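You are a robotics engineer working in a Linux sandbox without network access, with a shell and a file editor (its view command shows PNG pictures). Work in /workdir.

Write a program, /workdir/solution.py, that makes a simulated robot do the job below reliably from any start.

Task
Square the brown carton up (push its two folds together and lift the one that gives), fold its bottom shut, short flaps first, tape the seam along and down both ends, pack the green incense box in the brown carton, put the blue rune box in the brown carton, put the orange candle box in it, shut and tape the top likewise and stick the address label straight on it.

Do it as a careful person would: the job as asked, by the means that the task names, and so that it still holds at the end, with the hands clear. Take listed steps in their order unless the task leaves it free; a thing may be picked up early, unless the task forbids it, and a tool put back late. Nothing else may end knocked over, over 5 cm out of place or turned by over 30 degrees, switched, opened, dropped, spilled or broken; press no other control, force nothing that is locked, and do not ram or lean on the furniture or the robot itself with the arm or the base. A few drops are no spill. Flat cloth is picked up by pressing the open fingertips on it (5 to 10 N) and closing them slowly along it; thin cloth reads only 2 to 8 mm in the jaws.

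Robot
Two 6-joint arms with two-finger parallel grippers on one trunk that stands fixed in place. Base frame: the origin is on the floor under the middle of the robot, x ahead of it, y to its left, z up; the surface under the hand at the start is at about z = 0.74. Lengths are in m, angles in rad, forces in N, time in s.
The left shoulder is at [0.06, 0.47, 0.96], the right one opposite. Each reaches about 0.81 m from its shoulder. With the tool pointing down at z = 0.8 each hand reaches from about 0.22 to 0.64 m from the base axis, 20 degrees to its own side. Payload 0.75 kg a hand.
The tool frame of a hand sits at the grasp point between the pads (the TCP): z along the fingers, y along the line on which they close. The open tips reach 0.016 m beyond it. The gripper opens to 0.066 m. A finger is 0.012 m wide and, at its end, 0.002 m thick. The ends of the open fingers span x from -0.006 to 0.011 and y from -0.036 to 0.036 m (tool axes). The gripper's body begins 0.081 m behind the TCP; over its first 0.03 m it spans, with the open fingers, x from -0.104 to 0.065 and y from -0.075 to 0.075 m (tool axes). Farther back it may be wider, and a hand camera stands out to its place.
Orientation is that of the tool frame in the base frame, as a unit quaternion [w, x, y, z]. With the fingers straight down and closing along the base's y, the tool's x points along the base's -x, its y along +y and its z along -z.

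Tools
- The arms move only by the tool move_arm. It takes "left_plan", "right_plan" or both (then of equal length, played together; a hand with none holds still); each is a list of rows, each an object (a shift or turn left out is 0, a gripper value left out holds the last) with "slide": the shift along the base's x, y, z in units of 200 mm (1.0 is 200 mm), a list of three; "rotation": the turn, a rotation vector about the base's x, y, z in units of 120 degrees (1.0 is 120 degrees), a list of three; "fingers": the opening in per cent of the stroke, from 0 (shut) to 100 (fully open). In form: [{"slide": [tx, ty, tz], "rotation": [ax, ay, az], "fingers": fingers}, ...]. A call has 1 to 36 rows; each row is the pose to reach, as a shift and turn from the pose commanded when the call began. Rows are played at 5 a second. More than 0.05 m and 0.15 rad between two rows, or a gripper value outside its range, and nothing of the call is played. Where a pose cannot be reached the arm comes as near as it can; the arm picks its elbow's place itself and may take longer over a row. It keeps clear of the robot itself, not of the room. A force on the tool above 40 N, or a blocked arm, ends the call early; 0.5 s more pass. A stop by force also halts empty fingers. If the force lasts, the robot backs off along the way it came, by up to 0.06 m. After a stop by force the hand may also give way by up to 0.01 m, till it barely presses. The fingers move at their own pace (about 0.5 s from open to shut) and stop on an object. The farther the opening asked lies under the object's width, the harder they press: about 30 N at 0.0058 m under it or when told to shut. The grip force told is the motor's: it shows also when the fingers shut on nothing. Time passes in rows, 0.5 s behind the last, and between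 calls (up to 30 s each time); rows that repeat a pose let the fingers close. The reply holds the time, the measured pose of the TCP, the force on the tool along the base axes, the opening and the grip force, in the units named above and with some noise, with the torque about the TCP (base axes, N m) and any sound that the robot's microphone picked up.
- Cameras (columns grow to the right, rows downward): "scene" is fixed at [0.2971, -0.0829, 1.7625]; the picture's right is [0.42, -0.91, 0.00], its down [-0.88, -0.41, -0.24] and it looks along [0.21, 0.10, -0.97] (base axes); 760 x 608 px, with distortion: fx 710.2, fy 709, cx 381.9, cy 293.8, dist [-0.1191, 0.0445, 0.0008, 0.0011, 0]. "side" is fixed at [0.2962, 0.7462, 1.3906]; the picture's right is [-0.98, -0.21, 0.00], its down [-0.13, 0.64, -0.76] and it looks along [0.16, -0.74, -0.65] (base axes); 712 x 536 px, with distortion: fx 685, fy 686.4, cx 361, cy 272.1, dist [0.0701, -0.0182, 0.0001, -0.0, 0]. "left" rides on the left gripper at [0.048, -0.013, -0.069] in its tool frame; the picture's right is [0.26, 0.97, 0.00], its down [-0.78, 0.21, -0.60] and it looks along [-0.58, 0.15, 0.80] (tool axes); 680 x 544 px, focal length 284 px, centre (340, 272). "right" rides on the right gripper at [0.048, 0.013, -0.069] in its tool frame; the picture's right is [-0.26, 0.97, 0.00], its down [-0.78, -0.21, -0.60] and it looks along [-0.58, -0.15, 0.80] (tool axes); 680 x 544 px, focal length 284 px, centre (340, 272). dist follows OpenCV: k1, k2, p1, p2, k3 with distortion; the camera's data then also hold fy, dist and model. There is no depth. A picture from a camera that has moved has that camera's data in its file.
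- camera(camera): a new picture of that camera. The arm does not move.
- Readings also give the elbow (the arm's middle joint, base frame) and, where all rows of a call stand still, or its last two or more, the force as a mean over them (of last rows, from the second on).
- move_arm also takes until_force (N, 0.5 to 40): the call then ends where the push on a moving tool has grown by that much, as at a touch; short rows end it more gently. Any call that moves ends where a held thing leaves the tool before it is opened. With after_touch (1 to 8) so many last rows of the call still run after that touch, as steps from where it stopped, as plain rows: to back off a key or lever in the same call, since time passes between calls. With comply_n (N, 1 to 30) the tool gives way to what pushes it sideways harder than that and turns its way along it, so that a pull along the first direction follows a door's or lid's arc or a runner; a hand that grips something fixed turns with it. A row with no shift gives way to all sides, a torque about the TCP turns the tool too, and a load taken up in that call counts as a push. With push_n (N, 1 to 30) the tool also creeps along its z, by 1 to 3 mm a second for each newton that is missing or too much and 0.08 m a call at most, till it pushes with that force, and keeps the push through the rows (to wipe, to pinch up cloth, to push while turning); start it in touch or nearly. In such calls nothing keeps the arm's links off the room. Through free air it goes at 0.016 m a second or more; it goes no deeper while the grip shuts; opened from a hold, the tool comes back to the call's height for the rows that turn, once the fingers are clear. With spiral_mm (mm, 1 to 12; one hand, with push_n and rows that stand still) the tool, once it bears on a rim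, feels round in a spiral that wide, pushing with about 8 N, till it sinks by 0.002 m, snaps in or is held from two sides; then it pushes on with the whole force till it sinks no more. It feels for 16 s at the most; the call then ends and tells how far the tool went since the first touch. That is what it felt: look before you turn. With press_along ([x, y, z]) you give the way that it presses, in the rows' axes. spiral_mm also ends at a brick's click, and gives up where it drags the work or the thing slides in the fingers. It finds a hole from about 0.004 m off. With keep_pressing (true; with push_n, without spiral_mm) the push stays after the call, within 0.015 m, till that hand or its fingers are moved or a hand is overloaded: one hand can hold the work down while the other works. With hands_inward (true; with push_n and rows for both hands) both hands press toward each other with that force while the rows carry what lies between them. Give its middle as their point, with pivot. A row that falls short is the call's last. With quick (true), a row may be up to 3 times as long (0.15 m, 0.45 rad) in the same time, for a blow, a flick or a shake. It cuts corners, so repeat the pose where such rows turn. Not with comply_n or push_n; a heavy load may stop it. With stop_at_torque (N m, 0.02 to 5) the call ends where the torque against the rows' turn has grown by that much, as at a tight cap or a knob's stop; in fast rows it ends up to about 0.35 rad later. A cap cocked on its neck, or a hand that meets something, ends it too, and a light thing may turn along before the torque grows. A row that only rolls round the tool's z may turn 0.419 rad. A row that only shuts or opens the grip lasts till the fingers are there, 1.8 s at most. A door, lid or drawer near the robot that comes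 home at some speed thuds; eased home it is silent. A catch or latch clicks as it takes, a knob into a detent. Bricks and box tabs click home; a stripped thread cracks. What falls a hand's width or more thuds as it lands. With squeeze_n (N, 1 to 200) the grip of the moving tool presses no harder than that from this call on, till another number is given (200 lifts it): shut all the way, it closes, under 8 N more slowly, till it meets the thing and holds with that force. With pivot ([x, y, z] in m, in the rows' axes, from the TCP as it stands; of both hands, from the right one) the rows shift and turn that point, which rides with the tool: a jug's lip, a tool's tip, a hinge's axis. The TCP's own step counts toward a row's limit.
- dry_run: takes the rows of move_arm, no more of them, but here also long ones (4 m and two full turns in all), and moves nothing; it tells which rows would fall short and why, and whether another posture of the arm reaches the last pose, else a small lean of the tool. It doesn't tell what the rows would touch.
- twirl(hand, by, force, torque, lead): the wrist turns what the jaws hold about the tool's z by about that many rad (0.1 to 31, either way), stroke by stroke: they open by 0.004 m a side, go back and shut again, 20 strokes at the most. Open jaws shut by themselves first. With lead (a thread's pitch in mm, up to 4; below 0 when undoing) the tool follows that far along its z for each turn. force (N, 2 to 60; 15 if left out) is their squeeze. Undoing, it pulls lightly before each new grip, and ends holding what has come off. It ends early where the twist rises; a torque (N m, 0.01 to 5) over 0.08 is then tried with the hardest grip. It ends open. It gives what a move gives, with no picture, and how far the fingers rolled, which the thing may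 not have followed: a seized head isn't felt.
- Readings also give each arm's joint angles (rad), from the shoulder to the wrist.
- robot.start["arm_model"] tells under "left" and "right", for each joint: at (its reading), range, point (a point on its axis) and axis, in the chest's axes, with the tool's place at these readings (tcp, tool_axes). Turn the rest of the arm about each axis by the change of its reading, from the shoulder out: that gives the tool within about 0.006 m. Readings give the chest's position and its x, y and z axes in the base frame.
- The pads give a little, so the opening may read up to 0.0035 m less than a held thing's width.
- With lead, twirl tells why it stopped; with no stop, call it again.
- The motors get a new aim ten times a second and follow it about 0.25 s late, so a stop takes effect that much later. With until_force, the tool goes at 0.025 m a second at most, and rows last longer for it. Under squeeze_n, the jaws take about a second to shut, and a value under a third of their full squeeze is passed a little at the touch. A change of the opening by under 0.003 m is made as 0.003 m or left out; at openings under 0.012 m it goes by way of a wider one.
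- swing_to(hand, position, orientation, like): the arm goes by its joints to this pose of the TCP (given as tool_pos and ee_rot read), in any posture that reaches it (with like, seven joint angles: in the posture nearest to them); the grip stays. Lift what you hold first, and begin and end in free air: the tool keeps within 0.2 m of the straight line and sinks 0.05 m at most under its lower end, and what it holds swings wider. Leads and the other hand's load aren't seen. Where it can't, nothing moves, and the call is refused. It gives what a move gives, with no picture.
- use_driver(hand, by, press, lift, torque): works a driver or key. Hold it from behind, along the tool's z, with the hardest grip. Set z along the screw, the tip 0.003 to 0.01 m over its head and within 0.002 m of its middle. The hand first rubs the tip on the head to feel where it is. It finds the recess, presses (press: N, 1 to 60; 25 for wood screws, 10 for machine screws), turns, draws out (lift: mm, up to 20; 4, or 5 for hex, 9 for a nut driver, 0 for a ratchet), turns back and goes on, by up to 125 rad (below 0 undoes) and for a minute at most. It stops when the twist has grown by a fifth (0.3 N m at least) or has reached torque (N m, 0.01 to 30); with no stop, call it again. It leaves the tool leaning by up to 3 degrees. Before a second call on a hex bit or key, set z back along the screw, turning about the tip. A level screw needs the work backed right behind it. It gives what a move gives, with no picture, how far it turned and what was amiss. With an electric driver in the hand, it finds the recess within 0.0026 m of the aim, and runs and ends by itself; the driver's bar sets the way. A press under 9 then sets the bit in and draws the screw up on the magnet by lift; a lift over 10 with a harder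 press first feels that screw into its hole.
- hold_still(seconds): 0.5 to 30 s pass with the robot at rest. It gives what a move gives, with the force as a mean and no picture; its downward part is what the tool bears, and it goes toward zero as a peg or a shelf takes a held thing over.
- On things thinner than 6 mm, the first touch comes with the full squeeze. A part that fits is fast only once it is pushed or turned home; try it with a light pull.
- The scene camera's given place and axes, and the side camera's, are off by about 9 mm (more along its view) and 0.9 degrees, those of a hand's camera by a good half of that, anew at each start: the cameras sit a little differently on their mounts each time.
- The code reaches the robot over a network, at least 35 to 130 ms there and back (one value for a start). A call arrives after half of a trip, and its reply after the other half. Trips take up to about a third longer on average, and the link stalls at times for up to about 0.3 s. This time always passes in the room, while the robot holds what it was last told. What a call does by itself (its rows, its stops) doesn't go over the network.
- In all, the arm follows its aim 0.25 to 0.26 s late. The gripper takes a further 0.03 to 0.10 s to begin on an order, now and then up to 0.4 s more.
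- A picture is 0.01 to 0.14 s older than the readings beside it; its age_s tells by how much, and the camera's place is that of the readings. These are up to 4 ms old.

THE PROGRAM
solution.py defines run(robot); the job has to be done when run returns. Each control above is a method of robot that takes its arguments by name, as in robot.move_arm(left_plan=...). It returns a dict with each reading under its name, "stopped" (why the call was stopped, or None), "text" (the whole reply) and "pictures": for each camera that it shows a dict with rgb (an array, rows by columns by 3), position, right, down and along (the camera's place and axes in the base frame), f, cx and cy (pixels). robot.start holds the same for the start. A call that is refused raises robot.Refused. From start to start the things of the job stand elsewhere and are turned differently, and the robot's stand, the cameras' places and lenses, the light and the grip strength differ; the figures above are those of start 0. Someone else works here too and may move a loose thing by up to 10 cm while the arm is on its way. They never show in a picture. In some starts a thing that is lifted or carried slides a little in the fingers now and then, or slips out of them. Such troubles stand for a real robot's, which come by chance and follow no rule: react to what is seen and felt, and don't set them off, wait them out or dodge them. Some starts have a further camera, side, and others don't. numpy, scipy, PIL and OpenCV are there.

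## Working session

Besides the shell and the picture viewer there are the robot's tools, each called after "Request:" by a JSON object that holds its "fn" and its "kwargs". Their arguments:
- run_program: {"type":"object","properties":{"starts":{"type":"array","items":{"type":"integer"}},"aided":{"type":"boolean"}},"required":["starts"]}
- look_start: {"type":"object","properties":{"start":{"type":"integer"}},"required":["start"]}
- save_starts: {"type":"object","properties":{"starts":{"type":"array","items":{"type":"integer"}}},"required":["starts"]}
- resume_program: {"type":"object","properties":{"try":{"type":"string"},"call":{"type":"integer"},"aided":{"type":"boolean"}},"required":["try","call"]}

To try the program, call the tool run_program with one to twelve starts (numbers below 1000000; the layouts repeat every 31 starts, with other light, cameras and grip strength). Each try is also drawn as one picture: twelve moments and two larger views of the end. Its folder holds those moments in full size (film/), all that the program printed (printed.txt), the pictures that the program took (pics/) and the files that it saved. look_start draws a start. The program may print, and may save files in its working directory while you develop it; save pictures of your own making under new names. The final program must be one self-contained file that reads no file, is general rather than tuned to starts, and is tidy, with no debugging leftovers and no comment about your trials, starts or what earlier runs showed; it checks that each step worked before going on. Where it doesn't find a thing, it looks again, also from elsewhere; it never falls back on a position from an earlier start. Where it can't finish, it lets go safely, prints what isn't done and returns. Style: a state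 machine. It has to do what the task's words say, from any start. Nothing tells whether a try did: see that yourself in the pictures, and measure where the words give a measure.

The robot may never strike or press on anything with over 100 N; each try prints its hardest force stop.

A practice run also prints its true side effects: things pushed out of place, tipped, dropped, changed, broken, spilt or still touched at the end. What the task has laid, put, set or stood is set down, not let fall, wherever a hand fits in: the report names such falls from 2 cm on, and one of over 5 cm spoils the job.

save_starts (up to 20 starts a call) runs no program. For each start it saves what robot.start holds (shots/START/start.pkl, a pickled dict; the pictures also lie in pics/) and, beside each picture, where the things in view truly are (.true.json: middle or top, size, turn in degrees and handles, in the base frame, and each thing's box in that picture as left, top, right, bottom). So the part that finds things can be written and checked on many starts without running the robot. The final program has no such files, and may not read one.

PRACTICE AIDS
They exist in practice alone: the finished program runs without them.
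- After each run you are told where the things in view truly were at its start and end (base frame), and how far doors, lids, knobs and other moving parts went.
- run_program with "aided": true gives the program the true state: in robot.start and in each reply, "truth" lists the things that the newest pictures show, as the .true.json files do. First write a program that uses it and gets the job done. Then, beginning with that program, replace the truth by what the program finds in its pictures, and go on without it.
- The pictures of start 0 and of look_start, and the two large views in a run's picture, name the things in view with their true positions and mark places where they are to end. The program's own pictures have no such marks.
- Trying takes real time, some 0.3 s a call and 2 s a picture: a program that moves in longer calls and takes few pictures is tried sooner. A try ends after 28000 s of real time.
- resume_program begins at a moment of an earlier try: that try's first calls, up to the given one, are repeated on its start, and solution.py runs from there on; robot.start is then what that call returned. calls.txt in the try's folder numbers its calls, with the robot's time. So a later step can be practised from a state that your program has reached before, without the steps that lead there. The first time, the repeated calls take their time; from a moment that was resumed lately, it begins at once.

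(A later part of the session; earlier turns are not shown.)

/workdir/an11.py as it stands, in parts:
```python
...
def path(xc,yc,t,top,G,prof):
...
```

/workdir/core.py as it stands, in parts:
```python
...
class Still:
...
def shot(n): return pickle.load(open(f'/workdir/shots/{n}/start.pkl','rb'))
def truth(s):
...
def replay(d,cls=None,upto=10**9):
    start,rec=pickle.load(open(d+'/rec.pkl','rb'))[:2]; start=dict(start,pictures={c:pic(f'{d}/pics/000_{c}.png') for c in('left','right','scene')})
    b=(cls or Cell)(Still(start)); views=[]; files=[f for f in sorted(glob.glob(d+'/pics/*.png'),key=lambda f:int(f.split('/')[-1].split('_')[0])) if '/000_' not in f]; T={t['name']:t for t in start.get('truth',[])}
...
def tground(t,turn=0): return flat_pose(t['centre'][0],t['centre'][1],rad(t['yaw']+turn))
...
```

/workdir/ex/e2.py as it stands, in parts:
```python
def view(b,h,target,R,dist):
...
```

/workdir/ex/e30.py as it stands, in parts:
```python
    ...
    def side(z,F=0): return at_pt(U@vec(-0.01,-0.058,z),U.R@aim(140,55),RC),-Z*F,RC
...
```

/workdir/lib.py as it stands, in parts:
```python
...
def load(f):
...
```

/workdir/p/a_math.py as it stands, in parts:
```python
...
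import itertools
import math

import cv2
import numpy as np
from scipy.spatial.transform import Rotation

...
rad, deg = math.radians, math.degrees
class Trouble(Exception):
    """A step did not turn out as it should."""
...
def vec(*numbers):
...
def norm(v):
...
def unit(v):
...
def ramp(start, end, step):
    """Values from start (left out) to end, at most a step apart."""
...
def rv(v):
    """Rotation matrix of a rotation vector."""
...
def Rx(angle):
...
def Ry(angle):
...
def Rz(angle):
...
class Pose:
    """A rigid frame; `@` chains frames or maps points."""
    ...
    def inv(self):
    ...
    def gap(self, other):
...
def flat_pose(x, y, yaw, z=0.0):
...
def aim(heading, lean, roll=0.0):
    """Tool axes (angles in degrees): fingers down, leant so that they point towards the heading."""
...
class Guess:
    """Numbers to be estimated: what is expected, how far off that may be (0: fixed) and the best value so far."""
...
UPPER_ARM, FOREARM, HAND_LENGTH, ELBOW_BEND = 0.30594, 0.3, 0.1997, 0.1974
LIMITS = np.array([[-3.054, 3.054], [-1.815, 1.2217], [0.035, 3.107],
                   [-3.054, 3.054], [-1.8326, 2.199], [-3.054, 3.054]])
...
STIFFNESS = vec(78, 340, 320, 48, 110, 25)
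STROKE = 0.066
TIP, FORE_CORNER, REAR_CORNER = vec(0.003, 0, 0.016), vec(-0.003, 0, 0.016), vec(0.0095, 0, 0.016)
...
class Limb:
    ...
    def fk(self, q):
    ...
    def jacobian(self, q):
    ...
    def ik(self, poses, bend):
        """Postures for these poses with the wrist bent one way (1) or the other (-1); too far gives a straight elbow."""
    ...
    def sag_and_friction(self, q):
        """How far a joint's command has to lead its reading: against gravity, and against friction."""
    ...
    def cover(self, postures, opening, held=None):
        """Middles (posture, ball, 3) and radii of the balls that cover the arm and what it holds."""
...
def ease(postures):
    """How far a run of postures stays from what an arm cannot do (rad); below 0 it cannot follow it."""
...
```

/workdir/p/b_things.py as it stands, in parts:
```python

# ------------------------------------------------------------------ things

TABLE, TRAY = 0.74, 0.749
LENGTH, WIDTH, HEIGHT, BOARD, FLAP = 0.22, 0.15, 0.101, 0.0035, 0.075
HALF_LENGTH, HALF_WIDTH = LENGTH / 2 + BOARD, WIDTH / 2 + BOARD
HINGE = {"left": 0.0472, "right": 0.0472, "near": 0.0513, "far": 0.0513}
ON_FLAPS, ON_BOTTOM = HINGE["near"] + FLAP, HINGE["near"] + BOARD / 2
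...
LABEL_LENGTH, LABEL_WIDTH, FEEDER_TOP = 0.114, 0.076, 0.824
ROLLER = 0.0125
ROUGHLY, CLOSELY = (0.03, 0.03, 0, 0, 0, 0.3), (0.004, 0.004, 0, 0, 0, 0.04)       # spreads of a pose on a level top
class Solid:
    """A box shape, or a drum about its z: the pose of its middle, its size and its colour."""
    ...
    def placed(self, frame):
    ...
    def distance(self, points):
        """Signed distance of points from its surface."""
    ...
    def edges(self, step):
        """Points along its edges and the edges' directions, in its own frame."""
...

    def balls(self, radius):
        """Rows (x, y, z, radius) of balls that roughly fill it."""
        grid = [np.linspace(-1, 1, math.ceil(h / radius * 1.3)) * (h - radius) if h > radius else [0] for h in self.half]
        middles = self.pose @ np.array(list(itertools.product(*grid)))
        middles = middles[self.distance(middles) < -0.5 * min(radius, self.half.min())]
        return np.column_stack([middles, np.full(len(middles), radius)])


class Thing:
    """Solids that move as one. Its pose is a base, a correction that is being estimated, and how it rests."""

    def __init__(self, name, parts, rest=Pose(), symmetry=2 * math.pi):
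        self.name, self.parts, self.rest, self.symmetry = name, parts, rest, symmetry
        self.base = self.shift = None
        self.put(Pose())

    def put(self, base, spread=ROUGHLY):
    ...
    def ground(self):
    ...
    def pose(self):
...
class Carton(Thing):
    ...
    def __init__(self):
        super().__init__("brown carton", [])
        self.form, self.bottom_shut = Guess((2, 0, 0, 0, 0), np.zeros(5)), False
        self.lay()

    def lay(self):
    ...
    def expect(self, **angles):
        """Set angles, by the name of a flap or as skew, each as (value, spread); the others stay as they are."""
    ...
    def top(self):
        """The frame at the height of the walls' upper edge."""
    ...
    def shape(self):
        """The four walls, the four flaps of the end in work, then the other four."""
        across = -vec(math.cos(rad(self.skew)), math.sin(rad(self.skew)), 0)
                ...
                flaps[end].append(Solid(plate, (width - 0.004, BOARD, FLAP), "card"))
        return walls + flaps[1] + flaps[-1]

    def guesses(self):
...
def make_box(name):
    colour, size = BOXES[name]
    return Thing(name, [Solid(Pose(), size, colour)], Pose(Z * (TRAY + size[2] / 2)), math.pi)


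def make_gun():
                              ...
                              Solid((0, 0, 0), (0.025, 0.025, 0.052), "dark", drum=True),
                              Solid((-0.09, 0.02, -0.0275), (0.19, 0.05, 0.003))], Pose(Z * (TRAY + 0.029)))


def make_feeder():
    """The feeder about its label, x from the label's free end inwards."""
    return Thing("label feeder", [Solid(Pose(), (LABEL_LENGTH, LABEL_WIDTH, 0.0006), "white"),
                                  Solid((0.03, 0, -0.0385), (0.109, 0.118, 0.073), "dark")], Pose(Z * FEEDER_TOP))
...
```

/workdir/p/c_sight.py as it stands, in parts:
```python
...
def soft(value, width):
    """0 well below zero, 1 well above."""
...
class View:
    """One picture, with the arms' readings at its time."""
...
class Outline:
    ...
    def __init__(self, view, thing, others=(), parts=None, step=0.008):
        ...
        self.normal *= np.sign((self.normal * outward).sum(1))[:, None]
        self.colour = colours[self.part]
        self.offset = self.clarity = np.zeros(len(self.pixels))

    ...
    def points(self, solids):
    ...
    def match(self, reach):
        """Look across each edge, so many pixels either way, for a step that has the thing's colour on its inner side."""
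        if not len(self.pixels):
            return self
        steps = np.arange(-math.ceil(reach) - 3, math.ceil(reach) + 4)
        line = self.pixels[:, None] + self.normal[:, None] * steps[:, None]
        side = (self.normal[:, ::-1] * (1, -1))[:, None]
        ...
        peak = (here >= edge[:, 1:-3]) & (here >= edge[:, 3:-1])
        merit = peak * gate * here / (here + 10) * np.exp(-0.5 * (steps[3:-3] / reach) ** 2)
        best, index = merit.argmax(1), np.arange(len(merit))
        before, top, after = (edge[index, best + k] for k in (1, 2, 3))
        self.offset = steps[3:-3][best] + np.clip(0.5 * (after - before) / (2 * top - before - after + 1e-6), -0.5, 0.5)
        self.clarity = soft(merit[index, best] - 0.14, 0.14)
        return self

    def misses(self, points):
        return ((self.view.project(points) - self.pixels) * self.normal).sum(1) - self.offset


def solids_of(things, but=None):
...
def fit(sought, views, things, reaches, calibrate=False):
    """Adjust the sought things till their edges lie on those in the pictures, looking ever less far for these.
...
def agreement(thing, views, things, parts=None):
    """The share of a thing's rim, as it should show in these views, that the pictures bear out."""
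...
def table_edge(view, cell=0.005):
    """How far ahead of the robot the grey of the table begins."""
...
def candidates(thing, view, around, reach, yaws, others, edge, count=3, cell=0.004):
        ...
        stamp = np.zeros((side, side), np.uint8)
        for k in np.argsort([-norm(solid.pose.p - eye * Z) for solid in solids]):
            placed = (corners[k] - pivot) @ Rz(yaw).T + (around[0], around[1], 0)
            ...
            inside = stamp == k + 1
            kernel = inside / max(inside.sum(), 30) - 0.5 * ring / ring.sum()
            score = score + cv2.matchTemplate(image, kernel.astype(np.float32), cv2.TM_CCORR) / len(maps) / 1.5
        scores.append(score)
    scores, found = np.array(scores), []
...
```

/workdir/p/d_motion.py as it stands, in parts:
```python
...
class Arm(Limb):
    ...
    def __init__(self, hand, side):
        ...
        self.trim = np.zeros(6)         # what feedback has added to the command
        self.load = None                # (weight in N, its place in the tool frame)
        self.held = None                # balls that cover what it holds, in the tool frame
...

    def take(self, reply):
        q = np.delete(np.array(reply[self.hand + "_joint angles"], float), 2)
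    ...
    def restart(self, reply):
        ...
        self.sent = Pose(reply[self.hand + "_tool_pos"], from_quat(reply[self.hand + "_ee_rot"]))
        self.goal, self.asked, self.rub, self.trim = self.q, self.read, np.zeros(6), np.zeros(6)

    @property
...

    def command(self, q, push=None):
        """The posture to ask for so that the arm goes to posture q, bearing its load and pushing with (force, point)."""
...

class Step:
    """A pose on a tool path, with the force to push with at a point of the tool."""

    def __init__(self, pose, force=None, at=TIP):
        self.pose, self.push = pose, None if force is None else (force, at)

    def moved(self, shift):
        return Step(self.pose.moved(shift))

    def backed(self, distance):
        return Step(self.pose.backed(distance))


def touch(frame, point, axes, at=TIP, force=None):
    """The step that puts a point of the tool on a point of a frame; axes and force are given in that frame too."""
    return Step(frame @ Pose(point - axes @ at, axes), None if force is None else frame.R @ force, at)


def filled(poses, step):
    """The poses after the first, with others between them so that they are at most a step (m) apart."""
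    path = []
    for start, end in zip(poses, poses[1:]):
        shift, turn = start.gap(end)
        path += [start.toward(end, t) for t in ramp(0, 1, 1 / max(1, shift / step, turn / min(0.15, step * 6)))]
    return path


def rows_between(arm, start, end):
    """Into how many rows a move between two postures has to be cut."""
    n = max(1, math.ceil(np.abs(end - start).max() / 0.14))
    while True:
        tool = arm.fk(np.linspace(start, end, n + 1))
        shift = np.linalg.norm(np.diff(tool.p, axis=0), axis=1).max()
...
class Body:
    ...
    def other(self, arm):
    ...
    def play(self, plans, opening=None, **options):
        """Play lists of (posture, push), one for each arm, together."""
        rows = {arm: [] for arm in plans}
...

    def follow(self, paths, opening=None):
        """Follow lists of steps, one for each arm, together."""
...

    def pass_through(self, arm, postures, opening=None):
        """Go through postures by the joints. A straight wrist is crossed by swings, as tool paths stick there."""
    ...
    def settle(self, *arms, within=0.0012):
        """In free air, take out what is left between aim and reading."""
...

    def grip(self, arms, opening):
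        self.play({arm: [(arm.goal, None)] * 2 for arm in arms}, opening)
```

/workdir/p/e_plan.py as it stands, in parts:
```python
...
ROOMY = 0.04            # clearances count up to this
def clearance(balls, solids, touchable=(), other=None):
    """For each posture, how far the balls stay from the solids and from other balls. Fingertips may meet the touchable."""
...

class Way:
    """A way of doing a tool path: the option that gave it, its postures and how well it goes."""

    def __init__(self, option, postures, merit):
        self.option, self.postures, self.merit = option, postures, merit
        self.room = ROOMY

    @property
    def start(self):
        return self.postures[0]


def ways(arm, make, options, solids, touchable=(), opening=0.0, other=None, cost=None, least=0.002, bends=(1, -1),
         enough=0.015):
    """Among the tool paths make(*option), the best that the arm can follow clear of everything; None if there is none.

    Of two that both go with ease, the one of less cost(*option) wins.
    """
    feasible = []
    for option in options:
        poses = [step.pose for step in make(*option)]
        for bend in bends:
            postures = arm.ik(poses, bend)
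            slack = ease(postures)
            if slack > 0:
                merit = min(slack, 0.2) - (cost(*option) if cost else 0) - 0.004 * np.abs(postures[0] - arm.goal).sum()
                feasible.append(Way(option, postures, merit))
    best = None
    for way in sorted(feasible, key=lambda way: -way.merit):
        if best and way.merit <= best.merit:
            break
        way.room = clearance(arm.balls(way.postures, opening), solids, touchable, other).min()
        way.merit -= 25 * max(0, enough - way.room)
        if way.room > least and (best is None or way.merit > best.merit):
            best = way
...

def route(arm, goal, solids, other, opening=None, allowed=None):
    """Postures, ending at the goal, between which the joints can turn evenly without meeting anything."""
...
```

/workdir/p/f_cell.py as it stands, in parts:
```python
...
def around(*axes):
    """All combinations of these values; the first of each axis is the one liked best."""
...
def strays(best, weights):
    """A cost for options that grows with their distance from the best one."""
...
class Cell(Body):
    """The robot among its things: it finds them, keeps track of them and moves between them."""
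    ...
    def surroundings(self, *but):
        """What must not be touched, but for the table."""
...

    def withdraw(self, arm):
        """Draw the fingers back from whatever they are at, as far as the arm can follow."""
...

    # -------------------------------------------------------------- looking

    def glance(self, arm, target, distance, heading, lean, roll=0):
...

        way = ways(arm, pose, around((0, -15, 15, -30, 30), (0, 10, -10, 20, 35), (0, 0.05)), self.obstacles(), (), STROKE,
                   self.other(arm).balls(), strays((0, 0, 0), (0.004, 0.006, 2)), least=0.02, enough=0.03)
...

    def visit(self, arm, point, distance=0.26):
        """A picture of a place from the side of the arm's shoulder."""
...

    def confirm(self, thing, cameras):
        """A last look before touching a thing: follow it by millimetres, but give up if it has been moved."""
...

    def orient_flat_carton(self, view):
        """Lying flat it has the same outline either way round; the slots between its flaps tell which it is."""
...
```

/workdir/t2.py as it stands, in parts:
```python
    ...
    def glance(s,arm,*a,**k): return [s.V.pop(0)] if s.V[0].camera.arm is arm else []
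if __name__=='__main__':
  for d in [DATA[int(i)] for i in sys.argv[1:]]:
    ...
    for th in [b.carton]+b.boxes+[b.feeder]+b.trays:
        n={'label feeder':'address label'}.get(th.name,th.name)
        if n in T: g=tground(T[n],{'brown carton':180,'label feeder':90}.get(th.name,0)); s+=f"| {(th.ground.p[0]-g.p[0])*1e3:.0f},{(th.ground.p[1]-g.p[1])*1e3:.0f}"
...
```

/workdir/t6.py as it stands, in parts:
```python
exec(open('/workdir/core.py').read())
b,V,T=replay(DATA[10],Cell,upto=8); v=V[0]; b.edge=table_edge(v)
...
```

View /workdir/v/m.png

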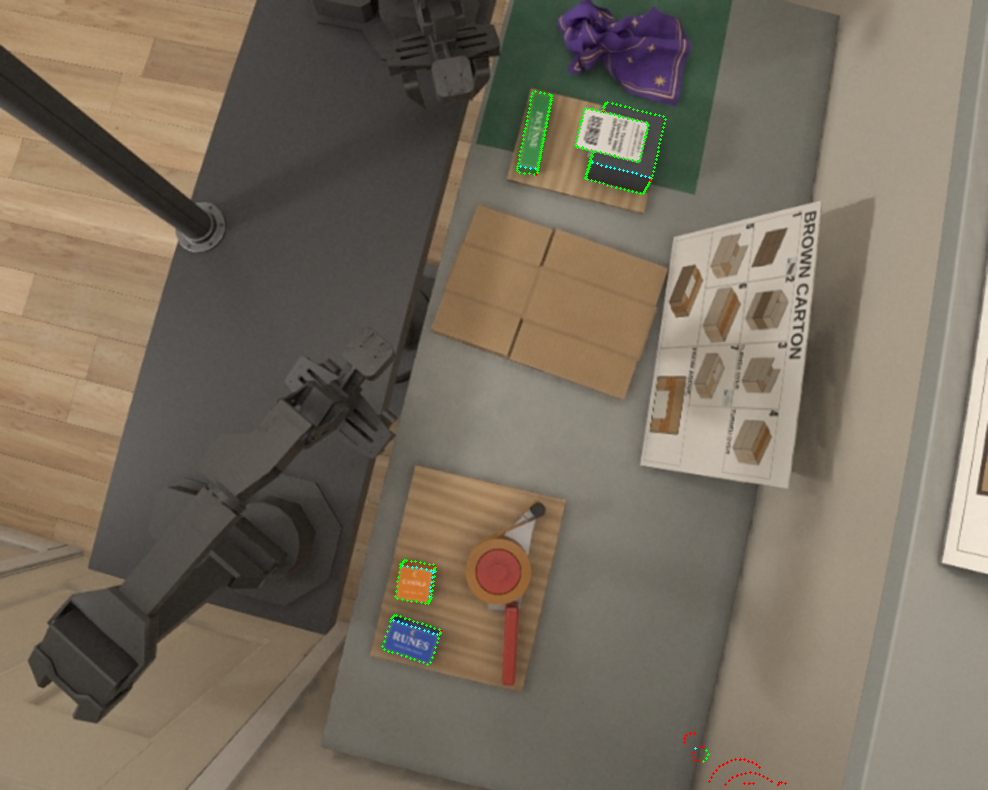

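```bash
cd /workdir; export OMP_NUM_THREADS=1 OPENBLAS_NUM_THREADS=1; python3 - <<'E'
import re
def sub(f,a,b):
    s=open(f).read(); assert s.count(a)==1,(f,a,s.count(a)); open(f,'w').write(s.replace(a,b))
open('ed.py','w').write('''def sub(f,a,b):
    f='/workdir/p/'+[x for x in __import__('os').listdir('/workdir/p') if x.startswith(f)][0]
    s=open(f).read(); assert s.count(a)==1,(f,a,s.count(a)); open(f,'w').write(s.replace(a,b))
def between(f,a,b,new):
    """replace from the start of a up to the start of b"""
    f='/workdir/p/'+[x for x in __import__('os').listdir('/workdir/p') if x.startswith(f)][0]
    s=open(f).read(); assert s.count(a)==1,(f,a,s.count(a)); i=s.index(a); j=s.index(b,i+1) if b else len(s); open(f,'w').write(s[:i]+new+s[j:])
''')
from ed import *
sub('c','''            kernel = inside / max(inside.sum(), 30) - 0.5 * ring / ring.sum()
            score = score + cv2.matchTemplate(image, kernel.astype(np.float32), cv2.TM_CCORR) / len(maps) / 1.5
''','''            kernel = (inside - 0.5 * ring * inside.sum() / ring.sum()) / np.count_nonzero(stamp)
            score = score + cv2.matchTemplate(image, kernel.astype(np.float32), cv2.TM_CCORR) / 1.5
''')
# near views count in millimetres
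sub('c','''        self.colour = colours[self.part]
        self.offset''','''        self.colour, self.zoom = colours[self.part], np.maximum(1, view.focal[0] / 950 / reach[real])
        self.offset''')
sub('c','''        """Look across each edge, so many pixels either way, for a step that has the thing's colour on its inner side."""
        if not len(self.pixels):
            return self
        steps = np.arange(-math.ceil(reach) - 3, math.ceil(reach) + 4)
''','''        """Look across each edge for a step that has the thing's colour on its inner side.

        The reach either way is in pixels or, where the edge is near the camera, in millimetres.
        """
        if not len(self.pixels):
            return self
        reach = reach * self.zoom[:, None]
        steps = np.arange(-math.ceil(reach.max()) - 3, math.ceil(reach.max()) + 4)
''')
sub('c','''        merit = peak * gate * here / (here + 10) * np.exp(-0.5 * (steps[3:-3] / reach) ** 2)
''','''        merit = peak * gate * here / (here + 10) * np.exp(-0.5 * (steps[3:-3] / reach) ** 2) * (abs(steps[3:-3]) < reach + 1)
''')
sub('c','''        self.clarity = soft(merit[index, best] - 0.14, 0.14)
''','''        self.offset, self.clarity = self.offset / self.zoom, soft(merit[index, best] - 0.14, 0.14)
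''')
sub('c','''.sum(1) - self.offset
''','''.sum(1) / self.zoom - self.offset
''')

between('d','class Step:','def rows_between','''class Step:
    """A pose on a tool path, with the force to push with at a point of the tool."""

    def __init__(self, pose, force=(0, 0, 0), at=TIP):
        self.pose, self.force, self.at = pose, np.array(force, float), at

    def moved(self, shift):
        return Step(self.pose.moved(shift))

    def backed(self, distance):
        return Step(self.pose.backed(distance))

    def toward(self, other, t):
        return Step(self.pose.toward(other.pose, t), self.force + (other.force - self.force) * t, other.at)

    def rows_to(self, other, pace):
        shift, turn = self.pose.gap(other.pose)
        return math.ceil(max(1, shift / pace, turn / min(0.14, pace * 12), norm(other.force - self.force) / 2.6) - 0.05)


def touch(frame, point, axes, at=TIP, force=(0, 0, 0)):
    """The step that puts a point of the tool on a point of a frame; axes and force are given in that frame too."""
    return Step(frame @ Pose(point - axes @ at, axes), frame.R @ force, at)


def filled(steps, parts):
    """The steps after the first, each reached in its number of parts."""
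    return [start.toward(end, (i + 1) / n) if i + 1 < n else end
            for start, end, n in zip(steps, steps[1:], parts) for i in range(n)]


''')
between('d','    def command(self, q','class Step:','''    def command(self, q, step=None):
        """The posture to ask for so that the arm goes to posture q, bearing its load and pushing as the step says."""
        self.rub = np.clip(self.rub + (q - self.goal) / 0.002, -1, 1)
        self.goal, self.force = q, step.force if step else np.zeros(3)
        sag, friction = self.sag_and_friction(q)
        lead = sag + friction * self.rub + self.trim
        tool, J = self.jacobian(q)
        for force, point in (self.load, (self.force, step.at if step else TIP)):
            lead = lead + J.T @ np.r_[force, np.cross(tool.R @ point, force)] / STIFFNESS
        return np.clip(q - self.offsets.value + lead, LIMITS[:, 0] + 0.003, LIMITS[:, 1] - 0.003)


''')
between('d','        self.load = None ','    def take(self','''        self.force = np.zeros(3)        # with which it is pushing
        self.width = 0.0
        self.thing = self.grasp = self.held = self.load = None
        self.carry(None)

    def carry(self, thing, grasp=Pose()):
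        """Note what the hand holds, if anything, and that thing's pose in the tool frame."""
        self.thing, self.grasp = thing, grasp
        self.held = thing and np.vstack([part.placed(grasp).balls() for part in thing.parts])
        self.load = (thing.weight * Z, grasp @ thing.balance) if thing else (np.zeros(3), TIP)

''')
sub('d','''        self.goal, self.asked, self.rub, self.trim = self.q, self.read, np.zeros(6), np.zeros(6)
''','''        self.goal, self.asked, self.rub, self.trim, self.force = self.q, self.read, np.zeros(6), np.zeros(6), np.zeros(3)
''')
sub('d','(posture, push), one','(posture, step), one')
between('d','    def follow(self','    def pass_through','''    def follow(self, paths, pace=0.025, opening=None):
        """Go straight from step to step at so many metres a row; the arms' lists are equally long and run together."""
        paths = {arm: [Step(arm.aim, arm.force)] + steps for arm, steps in paths.items()}
        parts = np.max([[a.rows_to(b, pace) for a, b in zip(steps, steps[1:])] for steps in paths.values()], axis=0)
        plans = {}
        for arm, steps in paths.items():
            steps = filled(steps, parts)
            postures = arm.ik([step.pose for step in steps], np.sign(arm.goal[4]))
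            if ease(np.vstack([arm.goal, postures])) < -0.12:
                raise Trouble(f"the {arm.hand} arm cannot follow its path")
            plans[arm] = list(zip(postures, steps))
        self.play(plans, opening)

''')
sub('b','''    def balls(self, radius):
        """Rows (x, y, z, radius) of balls that roughly fill it."""
''','''    def balls(self):
        """Rows (x, y, z, radius) of balls that roughly fill it."""
        radius = max(self.half.min(), 0.006)
''')
sub('b','''        middles = middles[self.distance(middles) < -0.5 * min(radius, self.half.min())]
''','''        middles = middles[self.distance(middles) < -0.7 * self.half.min()]
''')
sub('b','''    def __init__(self, name, parts, rest=Pose(), symmetry=2 * math.pi):
        self.name, self.parts, self.rest, self.symmetry = name, parts, rest, symmetry
''','''    def __init__(self, name, parts, rest=Pose(), symmetry=2 * math.pi, weight=0.0, balance=(0, 0, 0)):
        self.name, self.parts, self.rest, self.symmetry = name, parts, rest, symmetry
        self.weight, self.balance = weight, balance
''')
sub('b','''Pose(Z * (TRAY + size[2] / 2)), math.pi)''','''Pose(Z * (TRAY + size[2] / 2)), math.pi, weight=0.8)''')
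sub('b','''(0.19, 0.05, 0.003))], Pose(Z * (TRAY + 0.029)))''','''(0.19, 0.05, 0.003))],
                 Pose(Z * (TRAY + 0.029)), weight=5.9, balance=(-0.12, 0.04, 0))''')
E
python3 t6.py; python3 t2.py 0 1 2 3 4 5 6 7 8 9 10
```

```text
{'name': 'red tape gun', 'centre': [0.44, -0.478, 0.778], 'size': [0.307, 0.125, 0.058], 'yaw': 100.0, 'tilt': 0, 'foot_top_z': [0.749, 0.807], 'handles': [[0.473, -0.567, 0.778]]}
0.19 0.99 [ 0.4388 -0.3305  0.    ] 104.0 [ 0.4495 -0.3275  0.    ] 100.39463587887644
0.14 0.0 [0.6861 0.6846 0.    ] 16.0 [0.6862 0.6851 0.    ] 15.833739853238479
0.13 0.03 [ 0.2129 -0.3355  0.    ] 88.0 [ 0.2228 -0.3368  0.    ] 87.19102925796565
0.12 0.04 [0.2089 0.2605 0.    ] 88.0 [0.2009 0.2526 0.    ] 91.10094210170442
0.12 0.0 [0.6461 0.6726 0.    ] 16.0 [0.6459 0.6731 0.    ] 15.617960818290024
0.9903341924677321
t6 24s n=9 edge 0.290| -1,2| -0,3| -1,3| -1,2| -1,3| -1,3| -2,2 [np.float64(0.88), np.float64(0.92), np.float64(0.92), np.float64(0.93), np.float64(0.95), np.float64(0.85), np.float64(0.95), np.float64(0.95), np.float64(0.98)] [0.81 0.94 1.  ] [-2. -0.  1.] [2. 2. 0.]
31 23s n=9 edge 0.285| -4,0| -5,0| -5,-0| -5,-1| -4,0| -4,0| -5,-1 [np.float64(0.92), np.float64(0.91), np.float64(0.96), np.float64(0.92), np.float64(0.98), np.float64(0.9), np.float64(0.96), np.float64(0.95), np.float64(0.99)] [0.89 0.95 1.  ] [-0. -0.  2.] [-0. -2.  0.]
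32 24s n=9 edge 0.240| 0,-0| -1,-1| 2,0| 2,-1| -2,-1| -1,0| 1,-0 [np.float64(0.93), np.float64(0.83), np.float64(0.95), np.float64(0.89), np.float64(0.95), np.float64(0.85), np.float64(0.95), np.float64(0.86), np.float64(0.95)] [0.55 0.83 0.96] [ 3. -1.  2.] [-5.  1. -1.]
34 22s n=9 edge 0.330| -7,2| -9,2| -8,2| -8,2| -8,2| -9,2| -8,2 [np.float64(0.88), np.float64(0.73), np.float64(0.93), np.float64(0.82), np.float64(0.92), np.float64(0.82), np.float64(0.93), np.float64(0.95), np.float64(0.92)] [0.74 0.77 0.93] [-5. -4. -3.] [ 1.  1. -2.]
36 23s n=9 edge 0.340| -0,4| -4,3| 4,5| 4,5| -4,4| -4,4| 3,5 [np.float64(0.89), np.float64(0.97), np.float64(1.0), np.float64(0.97), np.float64(0.97), np.float64(0.93), np.float64(0.95), np.float64(0.91), np.float64(0.97)] [0.45 0.93 0.97] [5. 1. 2.] [-1. -3.  1.]
40 22s n=9 edge 0.295| 6,6| 5,7| 8,6| 9,5| 5,7| 5,7| 7,5 [np.float64(0.95), np.float64(0.85), np.float64(0.95), np.float64(0.93), np.float64(0.96), np.float64(0.86), np.float64(0.95), np.float64(0.93), np.float64(0.96)] [0.2  0.88 0.95] [-2.  0. -1.] [3. 2. 2.]
44 22s n=9 edge 0.285| -5,-0| -7,-0| -2,2| -2,1| -7,0| -6,0| -3,1 [np.float64(0.88), np.float64(0.86), np.float64(0.91), np.float64(0.95), np.float64(0.95), np.float64(0.89), np.float64(0.97), np.float64(0.91), np.float64(0.96)] [0.45 0.88 0.97] [-1. -0.  2.] [-4. -1. -1.]
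48 21s n=9 edge 0.245| 1,0| 1,-0| 0,0| -0,0| 3,0| 2,2| 0,1 [np.float64(0.94), np.float64(0.94), np.float64(0.9), np.float64(0.87), np.float64(0.97), np.float64(0.85), np.float64(0.94), np.float64(0.88), np.float64(0.93)] [0.75 0.9  0.96] [-2.  1. -1.] [ 3. -1. -3.]
53 22s n=9 edge 0.245| 3,-4| 5,-4| 1,-5| 1,-5| 6,-5| 5,-4| 0,-5 [np.float64(0.95), np.float64(0.93), np.float64(0.97), np.float64(0.91), np.float64(0.99), np.float64(0.86), np.float64(0.95), np.float64(0.92), np.float64(0.97)] [0.86 0.93 0.97] [ 0. -0.  1.] [-0. -1.  1.]
56 22s n=9 edge 0.290| 0,-1| 1,-0| -0,-1| -1,-1| 1,-0| 1,-0| -1,-0 [np.float64(0.88), np.float64(0.96), np.float64(0.98), np.float64(0.92), np.float64(0.98), np.float64(0.89), np.float64(0.94), np.float64(0.91), np.float64(0.99)] [0.93 0.97 0.99] [ 2. -2.  1.] [-2.  2.  1.]
59 21s n=9 edge 0.190| -3,-1| -5,-1| -1,-1| -2,-1| -5,0| -5,0| -2,-0 [np.float64(0.96), np.float64(0.92), np.float64(0.98), np.float64(0.76), np.float64(0.97), np.float64(0.85), np.float64(0.87), np.float64(0.98), np.float64(0.96)] [0.   0.86 0.98] [ 2. -2.  1.] [-5.  1.  2.]
```

```bash
cd /workdir; export OMP_NUM_THREADS=1 OPENBLAS_NUM_THREADS=1; python3 - <<'E'
from ed import *
sub('c','np.argsort([-norm(solid.pose.p - eye * Z) for solid in solids])','np.argsort([points[:, 2].max() for points in corners])')
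between('e','class Way:','def route(','''class Way:
    """A way of doing a tool path: the option that gave it, its steps and postures, and how well it goes."""

    def __init__(self, option, steps, postures, merit):
        self.option, self.steps, self.postures, self.merit = option, steps, postures, merit
        self.room = ROOMY


def best_way(arm, make, options, room, cost=None, least=0.002, enough=0.015, bends=(1, -1)):
    """Among the tool paths make(*option), the best that the arm can follow with room(postures) to spare; else None.

    Of two that both go with ease, the one of less cost(*option) wins.
    """
    best = None
    for price, option in sorted(((cost(*option) if cost else 0, option) for option in options), key=lambda pair: pair[0]):
        if best and best.merit > 0.19 - price:
            break
        steps = make(*option)
        if any(norm(step.pose @ (-Z * HAND_LENGTH) - arm.shoulder) > UPPER_ARM + FOREARM for step in steps):
            continue
        poses = [step.pose for step in steps[:1] + filled(steps, [3] * len(steps))]
        for bend in bends:
            postures = arm.ik(poses, bend)
            slack = ease(postures)
            way = Way(option, steps, postures, min(slack, 0.2) - price - 0.004 * np.abs(postures[0] - arm.goal).sum())
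            if slack > 0 and (best is None or way.merit > best.merit):
                way.room = room(postures).min()
                way.merit -= 25 * max(0, enough - way.room)
                if way.room > least and (best is None or way.merit > best.merit):
                    best = way
    return best


''')
between('f','    def withdraw(self','    # ---------------------------------------------------------'+'----- looking','''    def room(self, arm, opening=0.0, touching=(), moving=(), other=None):
        """The clearance of postures, where fingertips may meet the table and some things, and others move along."""
        solids, touchable = self.surroundings(*touching, *moving), [self.table] + solids_of(touching)
        return lambda postures: clearance(arm.balls(postures, opening), solids, touchable, other)

    def plan(self, arm, make, options, cost=None, least=0.002, enough=0.015, bends=(1, -1), **around_it):
        way = best_way(arm, make, options, self.room(arm, **around_it), cost, least, enough, bends)
        if way is None:
            raise Trouble(f"the {arm.hand} arm has no way to do this")
        return way

    def plan_both(self, make, options, cost=None, **around_it):
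        """Ways for the two arms that run together; make and cost take the arm first."""
        found, other = {}, None
        for arm in self.arms:
            found[arm] = self.plan(arm, partial(make, arm), options, cost and partial(cost, arm), other=other, **around_it)
            other = arm.balls(found[arm].postures, around_it.get("opening", 0.0))
        return found

    def approach(self, ways, opening):
        """Take arms to the starts of their ways."""
        for arm, way in ways.items():
            self.travel(arm, way.postures[0], opening)
        self.settle(*ways)

    def withdraw(self, arm):
        """Draw the fingers back from whatever they are at, as far as the arm can follow."""
        here, solids = Step(arm.aim), self.obstacles()
        for back, up in ((0.05, 0.04), (0.06, 0), (0.03, 0.02), (0, 0.05)):
            end = here.backed(back).moved(Z * up)
            postures = arm.ik([step.pose for step in filled([here, end], [6])], np.sign(arm.goal[4]))
            room = clearance(arm.balls(postures), solids, (), self.other(arm).balls())
            if ease(np.vstack([arm.goal, postures])) > -0.1 and room[-1] >= min(room[0], 0.01):
                return self.follow({arm: [end]}, 0.01)

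''')
between('f','        way = ways(arm, pose','    def visit(','''        solids, other = self.obstacles(), self.other(arm).balls()
        way = best_way(arm, pose, around((0, -15, 15, -30, 30), (0, 10, -10, 20, 35), (0, 0.05)),
                       lambda postures: clearance(arm.balls(postures, STROKE), solids, (), other),
                       strays((0, 0, 0), (0.004, 0.006, 2)), least=0.02, enough=0.03)
        if way is None or arm.thing:
            return []
        self.travel(arm, way.postures[0], STROKE)
        return [self.picture(arm.camera)]

''')
sub('a','import math\n','import math\nfrom collections import Counter\nfrom enum import Enum\nfrom functools import partial\n')
E
python3 t6.py | head -3; sed -n 1,30p ex/e42.py
```

```text
{'name': 'red tape gun', 'centre': [0.44, -0.478, 0.778], 'size': [0.307, 0.125, 0.058], 'yaw': 100.0, 'tilt': 0, 'foot_top_z': [0.749, 0.807], 'handles': [[0.473, -0.567, 0.778]]}
0.49 0.99 [ 0.4388 -0.3305  0.    ] 104.0 [ 0.4495 -0.3275  0.    ] 100.39463587887644
0.29 0.61 [ 0.514  -0.5058  0.    ] -1.4033418597069752e-14 [ 0.5119 -0.5063  0.    ] -3.267607462238416
def run(robot):
    b=carry_on(robot); L,R=b.left,b.right; A=(L,R)
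    for gam,roll in((5,0),(20,0),(25,0),(30,0),(36,0),(42,180),(30,180)):
        cam(b,'side'); K0=upframe(true_carton(b,True)).moved(-Z*0.0505); pt=FC if roll==0 else RC
        def P(a,K,out=0): return K@at_pt(vec(a.side*(0.1135+out),0,0),aim(180 if a.side>0 else 0,90-gam,roll),pt)
        for a in A:
            q=branch(a,[P(a,K0,0.04),P(a,K0)])
            if np.abs(q-a.goal).max()>1:
                b.go({a:a.aim.moved(Z*0.12)}); b.swing(a,ik(a.hand,P(a,K0,0.05).moved(Z*0.12))[int(q[4]<0)])
            b.play({a:b.joint_path(a,q)})
        b.go({a:P(a,K0,0.02) for a in A}); b.settle(L,R)
        def do(seq): pushes(b,{a:[(P(a,K),-K.R@X*a.side*f+Z*0.5,pt) for K,f in seq] for a in A})
        b.go({a:P(a,K0) for a in A},0.006); N=7
        do([(K0,N*i/4) for i in range(1,5)]+[(K0.moved(Z*0.008*i),N) for i in range(1,4)]); cam(b,'side'); log('gam',gam,roll,true_carton(b,True).pose.p,st(L)[:60])
        do([(K0.moved(Z*0.008*i),N) for i in (2,1,0)]+[(K0,0)])
        b.go({a:P(a,K0,0.04) for a in A})
    save(b)
```

```bash
cd /workdir; cat > p/g_carton.py <<'E'


# ------------------------------------------------------------------ handling the carton

SQUARING_DRIFT = 0.05           # the carton slides this far to the right while it is squared
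FLAT_MIDDLE = Pose(-X * WIDTH / 2)


def squaring(arm, ground, level=0.0):
    """One hand's steps to square the flat carton. The left holds its fold down, the right lifts the other.

    The walls are taken well past square, as they spring back. The level is where that hand has felt the table.
    """
    table = ground.moved(Z * (TABLE + level))

    def at(skew, force=0.0, ease_off=0.0):
        swing, rock = rad(min(skew, 88)), rad(max(skew - 88, 0))
        drift = -X * (SQUARING_DRIFT * (1 - math.cos(swing)) + ease_off)
        right = vec(-LENGTH / 2 - WIDTH * math.cos(swing), 0, WIDTH * math.sin(swing))
        left = vec(LENGTH * (math.cos(rock) - 0.5), 0, LENGTH * math.sin(rock))
        push = unit(left - right) * force
        if arm.side < 0:
            lean = np.interp(skew, (100, 135), (18, 30))
            return touch(table, right + drift + Z * (0.0018 + ease_off * 0.3), aim(0, lean), FORE_CORNER, push)
        lean, down = np.interp(skew, (35, 88), (16, 46)), np.interp(skew, (10, 40, 80, 85), (3, 1.5, 1.5, 0))
        return touch(table, left + drift + Z * 0.0125 * math.sin(rad(lean)), aim(180, lean), FORE_CORNER,
                     -push * (1, 1, min(1, rock * 10)) - Z * down)

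    out, first, last = ground.R @ X * arm.side, at(2), at(88, 0, 0.012)
    closing = [at(skew, np.interp(skew, (2, 3, 6, 7.5, 24, 35, 50, 80, 130, 135), (8, 8, 12, 13.5, 13.5, 8, 4, 2, 2, 5)))
               for skew in np.r_[2:7, 7.5:25:1.5, 26:135:2, 135, 135]]
    easing = [at(skew, np.interp(skew, (88, 105, 133, 135), (0, 0.5, 0.5, 3)), np.interp(skew, (88, 105), (0.012, 0)))
              for skew in np.r_[135:88:-2]]
    return ([first.moved(out * 0.014 + Z * 0.03), first.moved(out * 0.012), first] + closing + easing
            + [last, last.moved(out * 0.03 + Z * 0.012), last.moved(out * 0.05 + Z * 0.06)])


def hinge(name, angle):
    """A flap's frame on the carton's top: x along its crease, y out of its outer face, z to its free edge."""
    turn, half = {"near": (0, WIDTH), "left": (-90, LENGTH), "far": (180, WIDTH), "right": (90, LENGTH)}[name]
    return Pose(R=Rz(rad(turn))) @ Pose((0, (half + BOARD) / 2, HINGE[name] - HEIGHT / 2), Rx(rad(angle)))


def on_flap(top, name, angle, axes, force=0.0, along=0.0, up=0.058, face=1, at=TIP):
    """The step that presses a fingertip on the outer face (1) or the inner one (-1) of a flap at that angle."""
    flap = hinge(name, angle)
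    return touch(top, flap @ vec(along, face * BOARD / 2, up), axes, at, -flap.R[:, 1] * face * force)


def inward(arm):
    """The heading, on the carton, from an arm's side to its middle."""
    return 90 + 90 * arm.side


class CartonWork(Cell):
    """Squaring the carton, turning it about and folding its flaps."""

    @property
    def footing(self):
        """The pose on the floor under the carton's middle."""
        return flat_pose(*self.carton.middle.p[:2], self.carton.ground.yaw)

    def station(self):
        """Where the carton stands for folding and packing."""
        return flat_pose(max(0.42, self.edge + 0.09), 0, rad(90))

    def depth(self):
        """How far ahead the middle of the lying carton should be."""
        return min(0.465, self.leaflet.ground.p[0] - 0.145) if self.leaflet in self.things else 0.465

    def tilted(self, footing, angle, lift=0.0):
        """The carton's middle when it is rolled about its length by an angle, its lowest edge so far over the table."""
        height = HALF_WIDTH * abs(math.sin(angle)) + self.carton.foot * math.cos(angle)
        return footing @ Pose(Z * (TABLE + height + lift), Rx(angle))

    def rolling(self, start, end, angles, lift):
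        """Frames of the carton's middle as it is lifted a little, taken to another footing and angle and set down."""
        middle = [self.tilted(start.toward(end, t), np.interp(t, (0, 1), angles), lift) for t in np.linspace(0, 1, 9)]
        return [self.tilted(start, angles[0])] + middle + [self.tilted(end, angles[1])]

    # -------------------------------------------------------------- flat

    def flat_room(self, grounds):
        """How far the flat carton's outline stays from everything else at these places."""
        rim = Solid(FLAT_MIDDLE.moved(Z * (TABLE + 0.005)), (LENGTH + WIDTH + BOARD, 2 * ON_FLAPS, 0))
        points = np.vstack([ground @ rim.pose @ rim.edges(0.02)[0] for ground in grounds])
        return min(solid.distance(points).min() for solid in self.surroundings(self.carton))

    def squaring_room(self, ground):
        try:
            ways = self.plan_both(lambda arm: squaring(arm, ground), [()], moving=[self.carton])
        except Trouble:
            return -1.0
        return min([way.room for way in ways.values()] + [self.flat_room([ground]) + 0.01])

    def berth(self):
        """The best place to square the carton."""
        places = {flat_pose(self.depth() - nearer, SQUARING_DRIFT + aside, rad(90)): abs(aside) + nearer
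                  for nearer, aside in around((0, 0.03), (0, -0.02, 0.02, -0.04, 0.04, -0.06))}
        return max(places, key=lambda ground: min(self.squaring_room(ground), 0.02) - 0.1 * places[ground])

    def lined_up(self):
        shift, turn = self.carton.ground.gap(self.berth())
        return shift < 0.035 and turn < rad(7) and self.squaring_room(self.carton.ground) > 0.008

    def line_up(self):
        """Slide the flat carton to its berth under two fingertips."""
        carton, end = self.carton, self.berth()
        start, finish = carton.ground @ FLAT_MIDDLE, end @ FLAT_MIDDLE

        def slide(ahead, aside):
            return [start.toward(finish, t).moved(vec(ahead, aside, 0) * math.sin(math.pi * t)) for t in np.linspace(0, 1, 9)]

        middles = slide(*max(around((0, -0.025, 0.025, -0.05), (0, -0.025, 0.025)), key=lambda bulge: min(
            self.flat_room([middle @ FLAT_MIDDLE.inv() for middle in slide(*bulge)[2:]]), 0.008) - 0.05 * norm(bulge)))

        def make(arm, heading, lean):
            points = [middle @ vec(arm.side * 0.09, 0, TABLE + 0.012) for middle in middles]
            steps = [touch(Pose(), point, aim(heading * arm.side, lean), REAR_CORNER,
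                           -Z * 7 + (point - before) / max(norm(point - before), 0.002) * 2.5)
                     for before, point in zip(points[:1] + points, points + points[-1:])]
            return [steps[0].moved(Z * 0.03), steps[0].moved(0)] + steps + [steps[-1].moved(0), steps[-1].moved(Z * 0.03)]

        ways = self.plan_both(make, around((-60, -80, -40), (20, 30, 10)), touching=[carton])
        self.approach(ways, 0)
        self.confirm(carton)
        self.follow({arm: way.steps[1:] for arm, way in ways.items()}, 0.008)
        carton.put(end)
        self.watch()

    def square(self):
        carton = self.carton
        ways = self.plan_both(lambda arm: squaring(arm, carton.ground), [()], moving=[carton])
        self.approach(ways, 0)
        self.confirm(carton)
        beside = {arm: squaring(arm, carton.ground)[1] for arm in self.arms}
        levels = self.feel(beside, TABLE, REAR_CORNER)
        paths = {arm: squaring(arm, carton.ground, levels[arm]) for arm in self.arms}
        self.follow({arm: steps[1:2] for arm, steps in paths.items()})
        self.settle(self.right, within=0.0006)
        self.follow({arm: steps[2:3] for arm, steps in paths.items()}, 0.003)
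        self.follow({arm: steps[3:] for arm, steps in paths.items()}, 0.01)
        carton.put(carton.ground @ Pose(-X * (SQUARING_DRIFT + 0.005)))
        self.watch(skew=(80, 30))

    # -------------------------------------------------------------- turning

    def stand(self):
        """Take the lying carton by the short flaps of its open end and stand it with that end up."""
        carton, end = self.carton, self.station()

        def make(arm, lean, across):
            frames = self.rolling(self.footing, end, (-math.pi / 2, 0), 0.01)
            name, splay = arm.hand, np.interp(range(len(frames)), (1, 5), (0, -22))
            steps = [Step(frame @ Pose(Z * HEIGHT / 2) @ hinge(name, angle) @ Pose(R=Rz(rad(90 * arm.side)))
                          @ Pose((0, across, 0.055), aim(90, lean, 180)), Z * 0.4) for frame, angle in zip(frames, splay)]
            return [steps[0].backed(0.05)] + steps + [steps[-1].backed(0.045)]

        ways = self.plan_both(make, around((25, 15, 35, 45), (-0.015, 0, 0.015)),
                              lambda arm, *option: strays((25, -0.015), (0.004, 1))(*option), moving=[carton], opening=0.04)
        self.approach(ways, 0.04)
        self.confirm(carton)
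        paths = {arm: make(arm, *way.option) for arm, way in ways.items()}
        self.follow({arm: steps[1:2] for arm, steps in paths.items()}, 0.015)
        self.grip(self.arms, 0)
        if min(arm.width for arm in self.arms) < 0.001:
            raise Trouble("a hand has missed its flap")
        self.follow({arm: steps[2:-2] for arm, steps in paths.items()}, 0.012)
        carton.stand()
        carton.put(end)
        carton.expect(skew=(90, 0))
        self.settle(*self.arms)
        self.follow({arm: steps[-2:-1] for arm, steps in paths.items()}, 0.003)
        self.grip(self.arms, STROKE)
        self.follow({arm: steps[-1:] for arm, steps in paths.items()})
        self.watch(skew=(89, 4), left=(-5, 12), right=(-5, 12), near=(0, 4), far=(0, 4))

    def clamping(self, frames, options, best, point, force):
        """Plan to carry the carton's middle through frames(), clamped by its end walls between the open fingertips.

        An option says how far the wrist is towards the near side, and how far the fingers slant to the wall.
        """
        def make(arm, azimuth, slant):
            axes, middles = Rx(-rad(azimuth)) @ aim(inward(arm), 90 - slant), frames()
            steps = [touch(frame, X * arm.side * HALF_LENGTH + point, axes, FORE_CORNER, -X * arm.side * force)
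                     for frame in middles]
            first, last = middles[0].R @ X * arm.side, middles[-1].R @ X * arm.side
            return [steps[0].moved(first * 0.02), steps[0].moved(0)] + steps + [steps[-1].moved(0), steps[-1].moved(last * 0.022)]

        return make, self.plan_both(make, options, lambda arm, *option: best(*option), moving=[self.carton], opening=STROKE)

    def clamp(self, make, ways):
        self.approach(ways, STROKE)
        self.confirm(self.carton)
        paths = {arm: make(arm, *way.option) for arm, way in ways.items()}
        self.follow({arm: steps[1:3] for arm, steps in paths.items()}, 0.006)
        self.follow({arm: steps[3:] for arm, steps in paths.items()}, 0.008)

    def turn(self, end):
        """Turn and shift the standing carton on the table."""
        self.clamp(*self.clamping(lambda: self.rolling(self.footing, end, (0, 0), 0.005),
                                  around((0, 25, 50, 75, 90, -25), (42, 30, 15, 50)), strays((25, 25), (0.0004, 0.002)), 0, 8))
        self.carton.put(end)
        self.watch()

    def tip_over(self):
        """Lay the carton down with its taped end away from the robot."""
        carton, end = self.carton, flat_pose(self.depth(), 0, rad(90))
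        self.clamp(*self.clamping(lambda: self.rolling(self.footing, end, (0, math.pi / 2), 0.012),
                                  around((50, 65, 35, 80), (12, 15, 8)), strays((50, 12), (0.002, 0.005)), vec(0, 0.03, 0.01), 7))
        carton.bottom_shut = True
        carton.lay()
        carton.put(end)
        self.watch(**{name: (0, 6) for name in carton.FLAPS})

    # -------------------------------------------------------------- flaps

    def sweep(self, make, options, cost=None):
        """Work on the flaps with the closed fingertips of both hands."""
        ways = self.plan_both(make, options, cost, moving=[self.carton])
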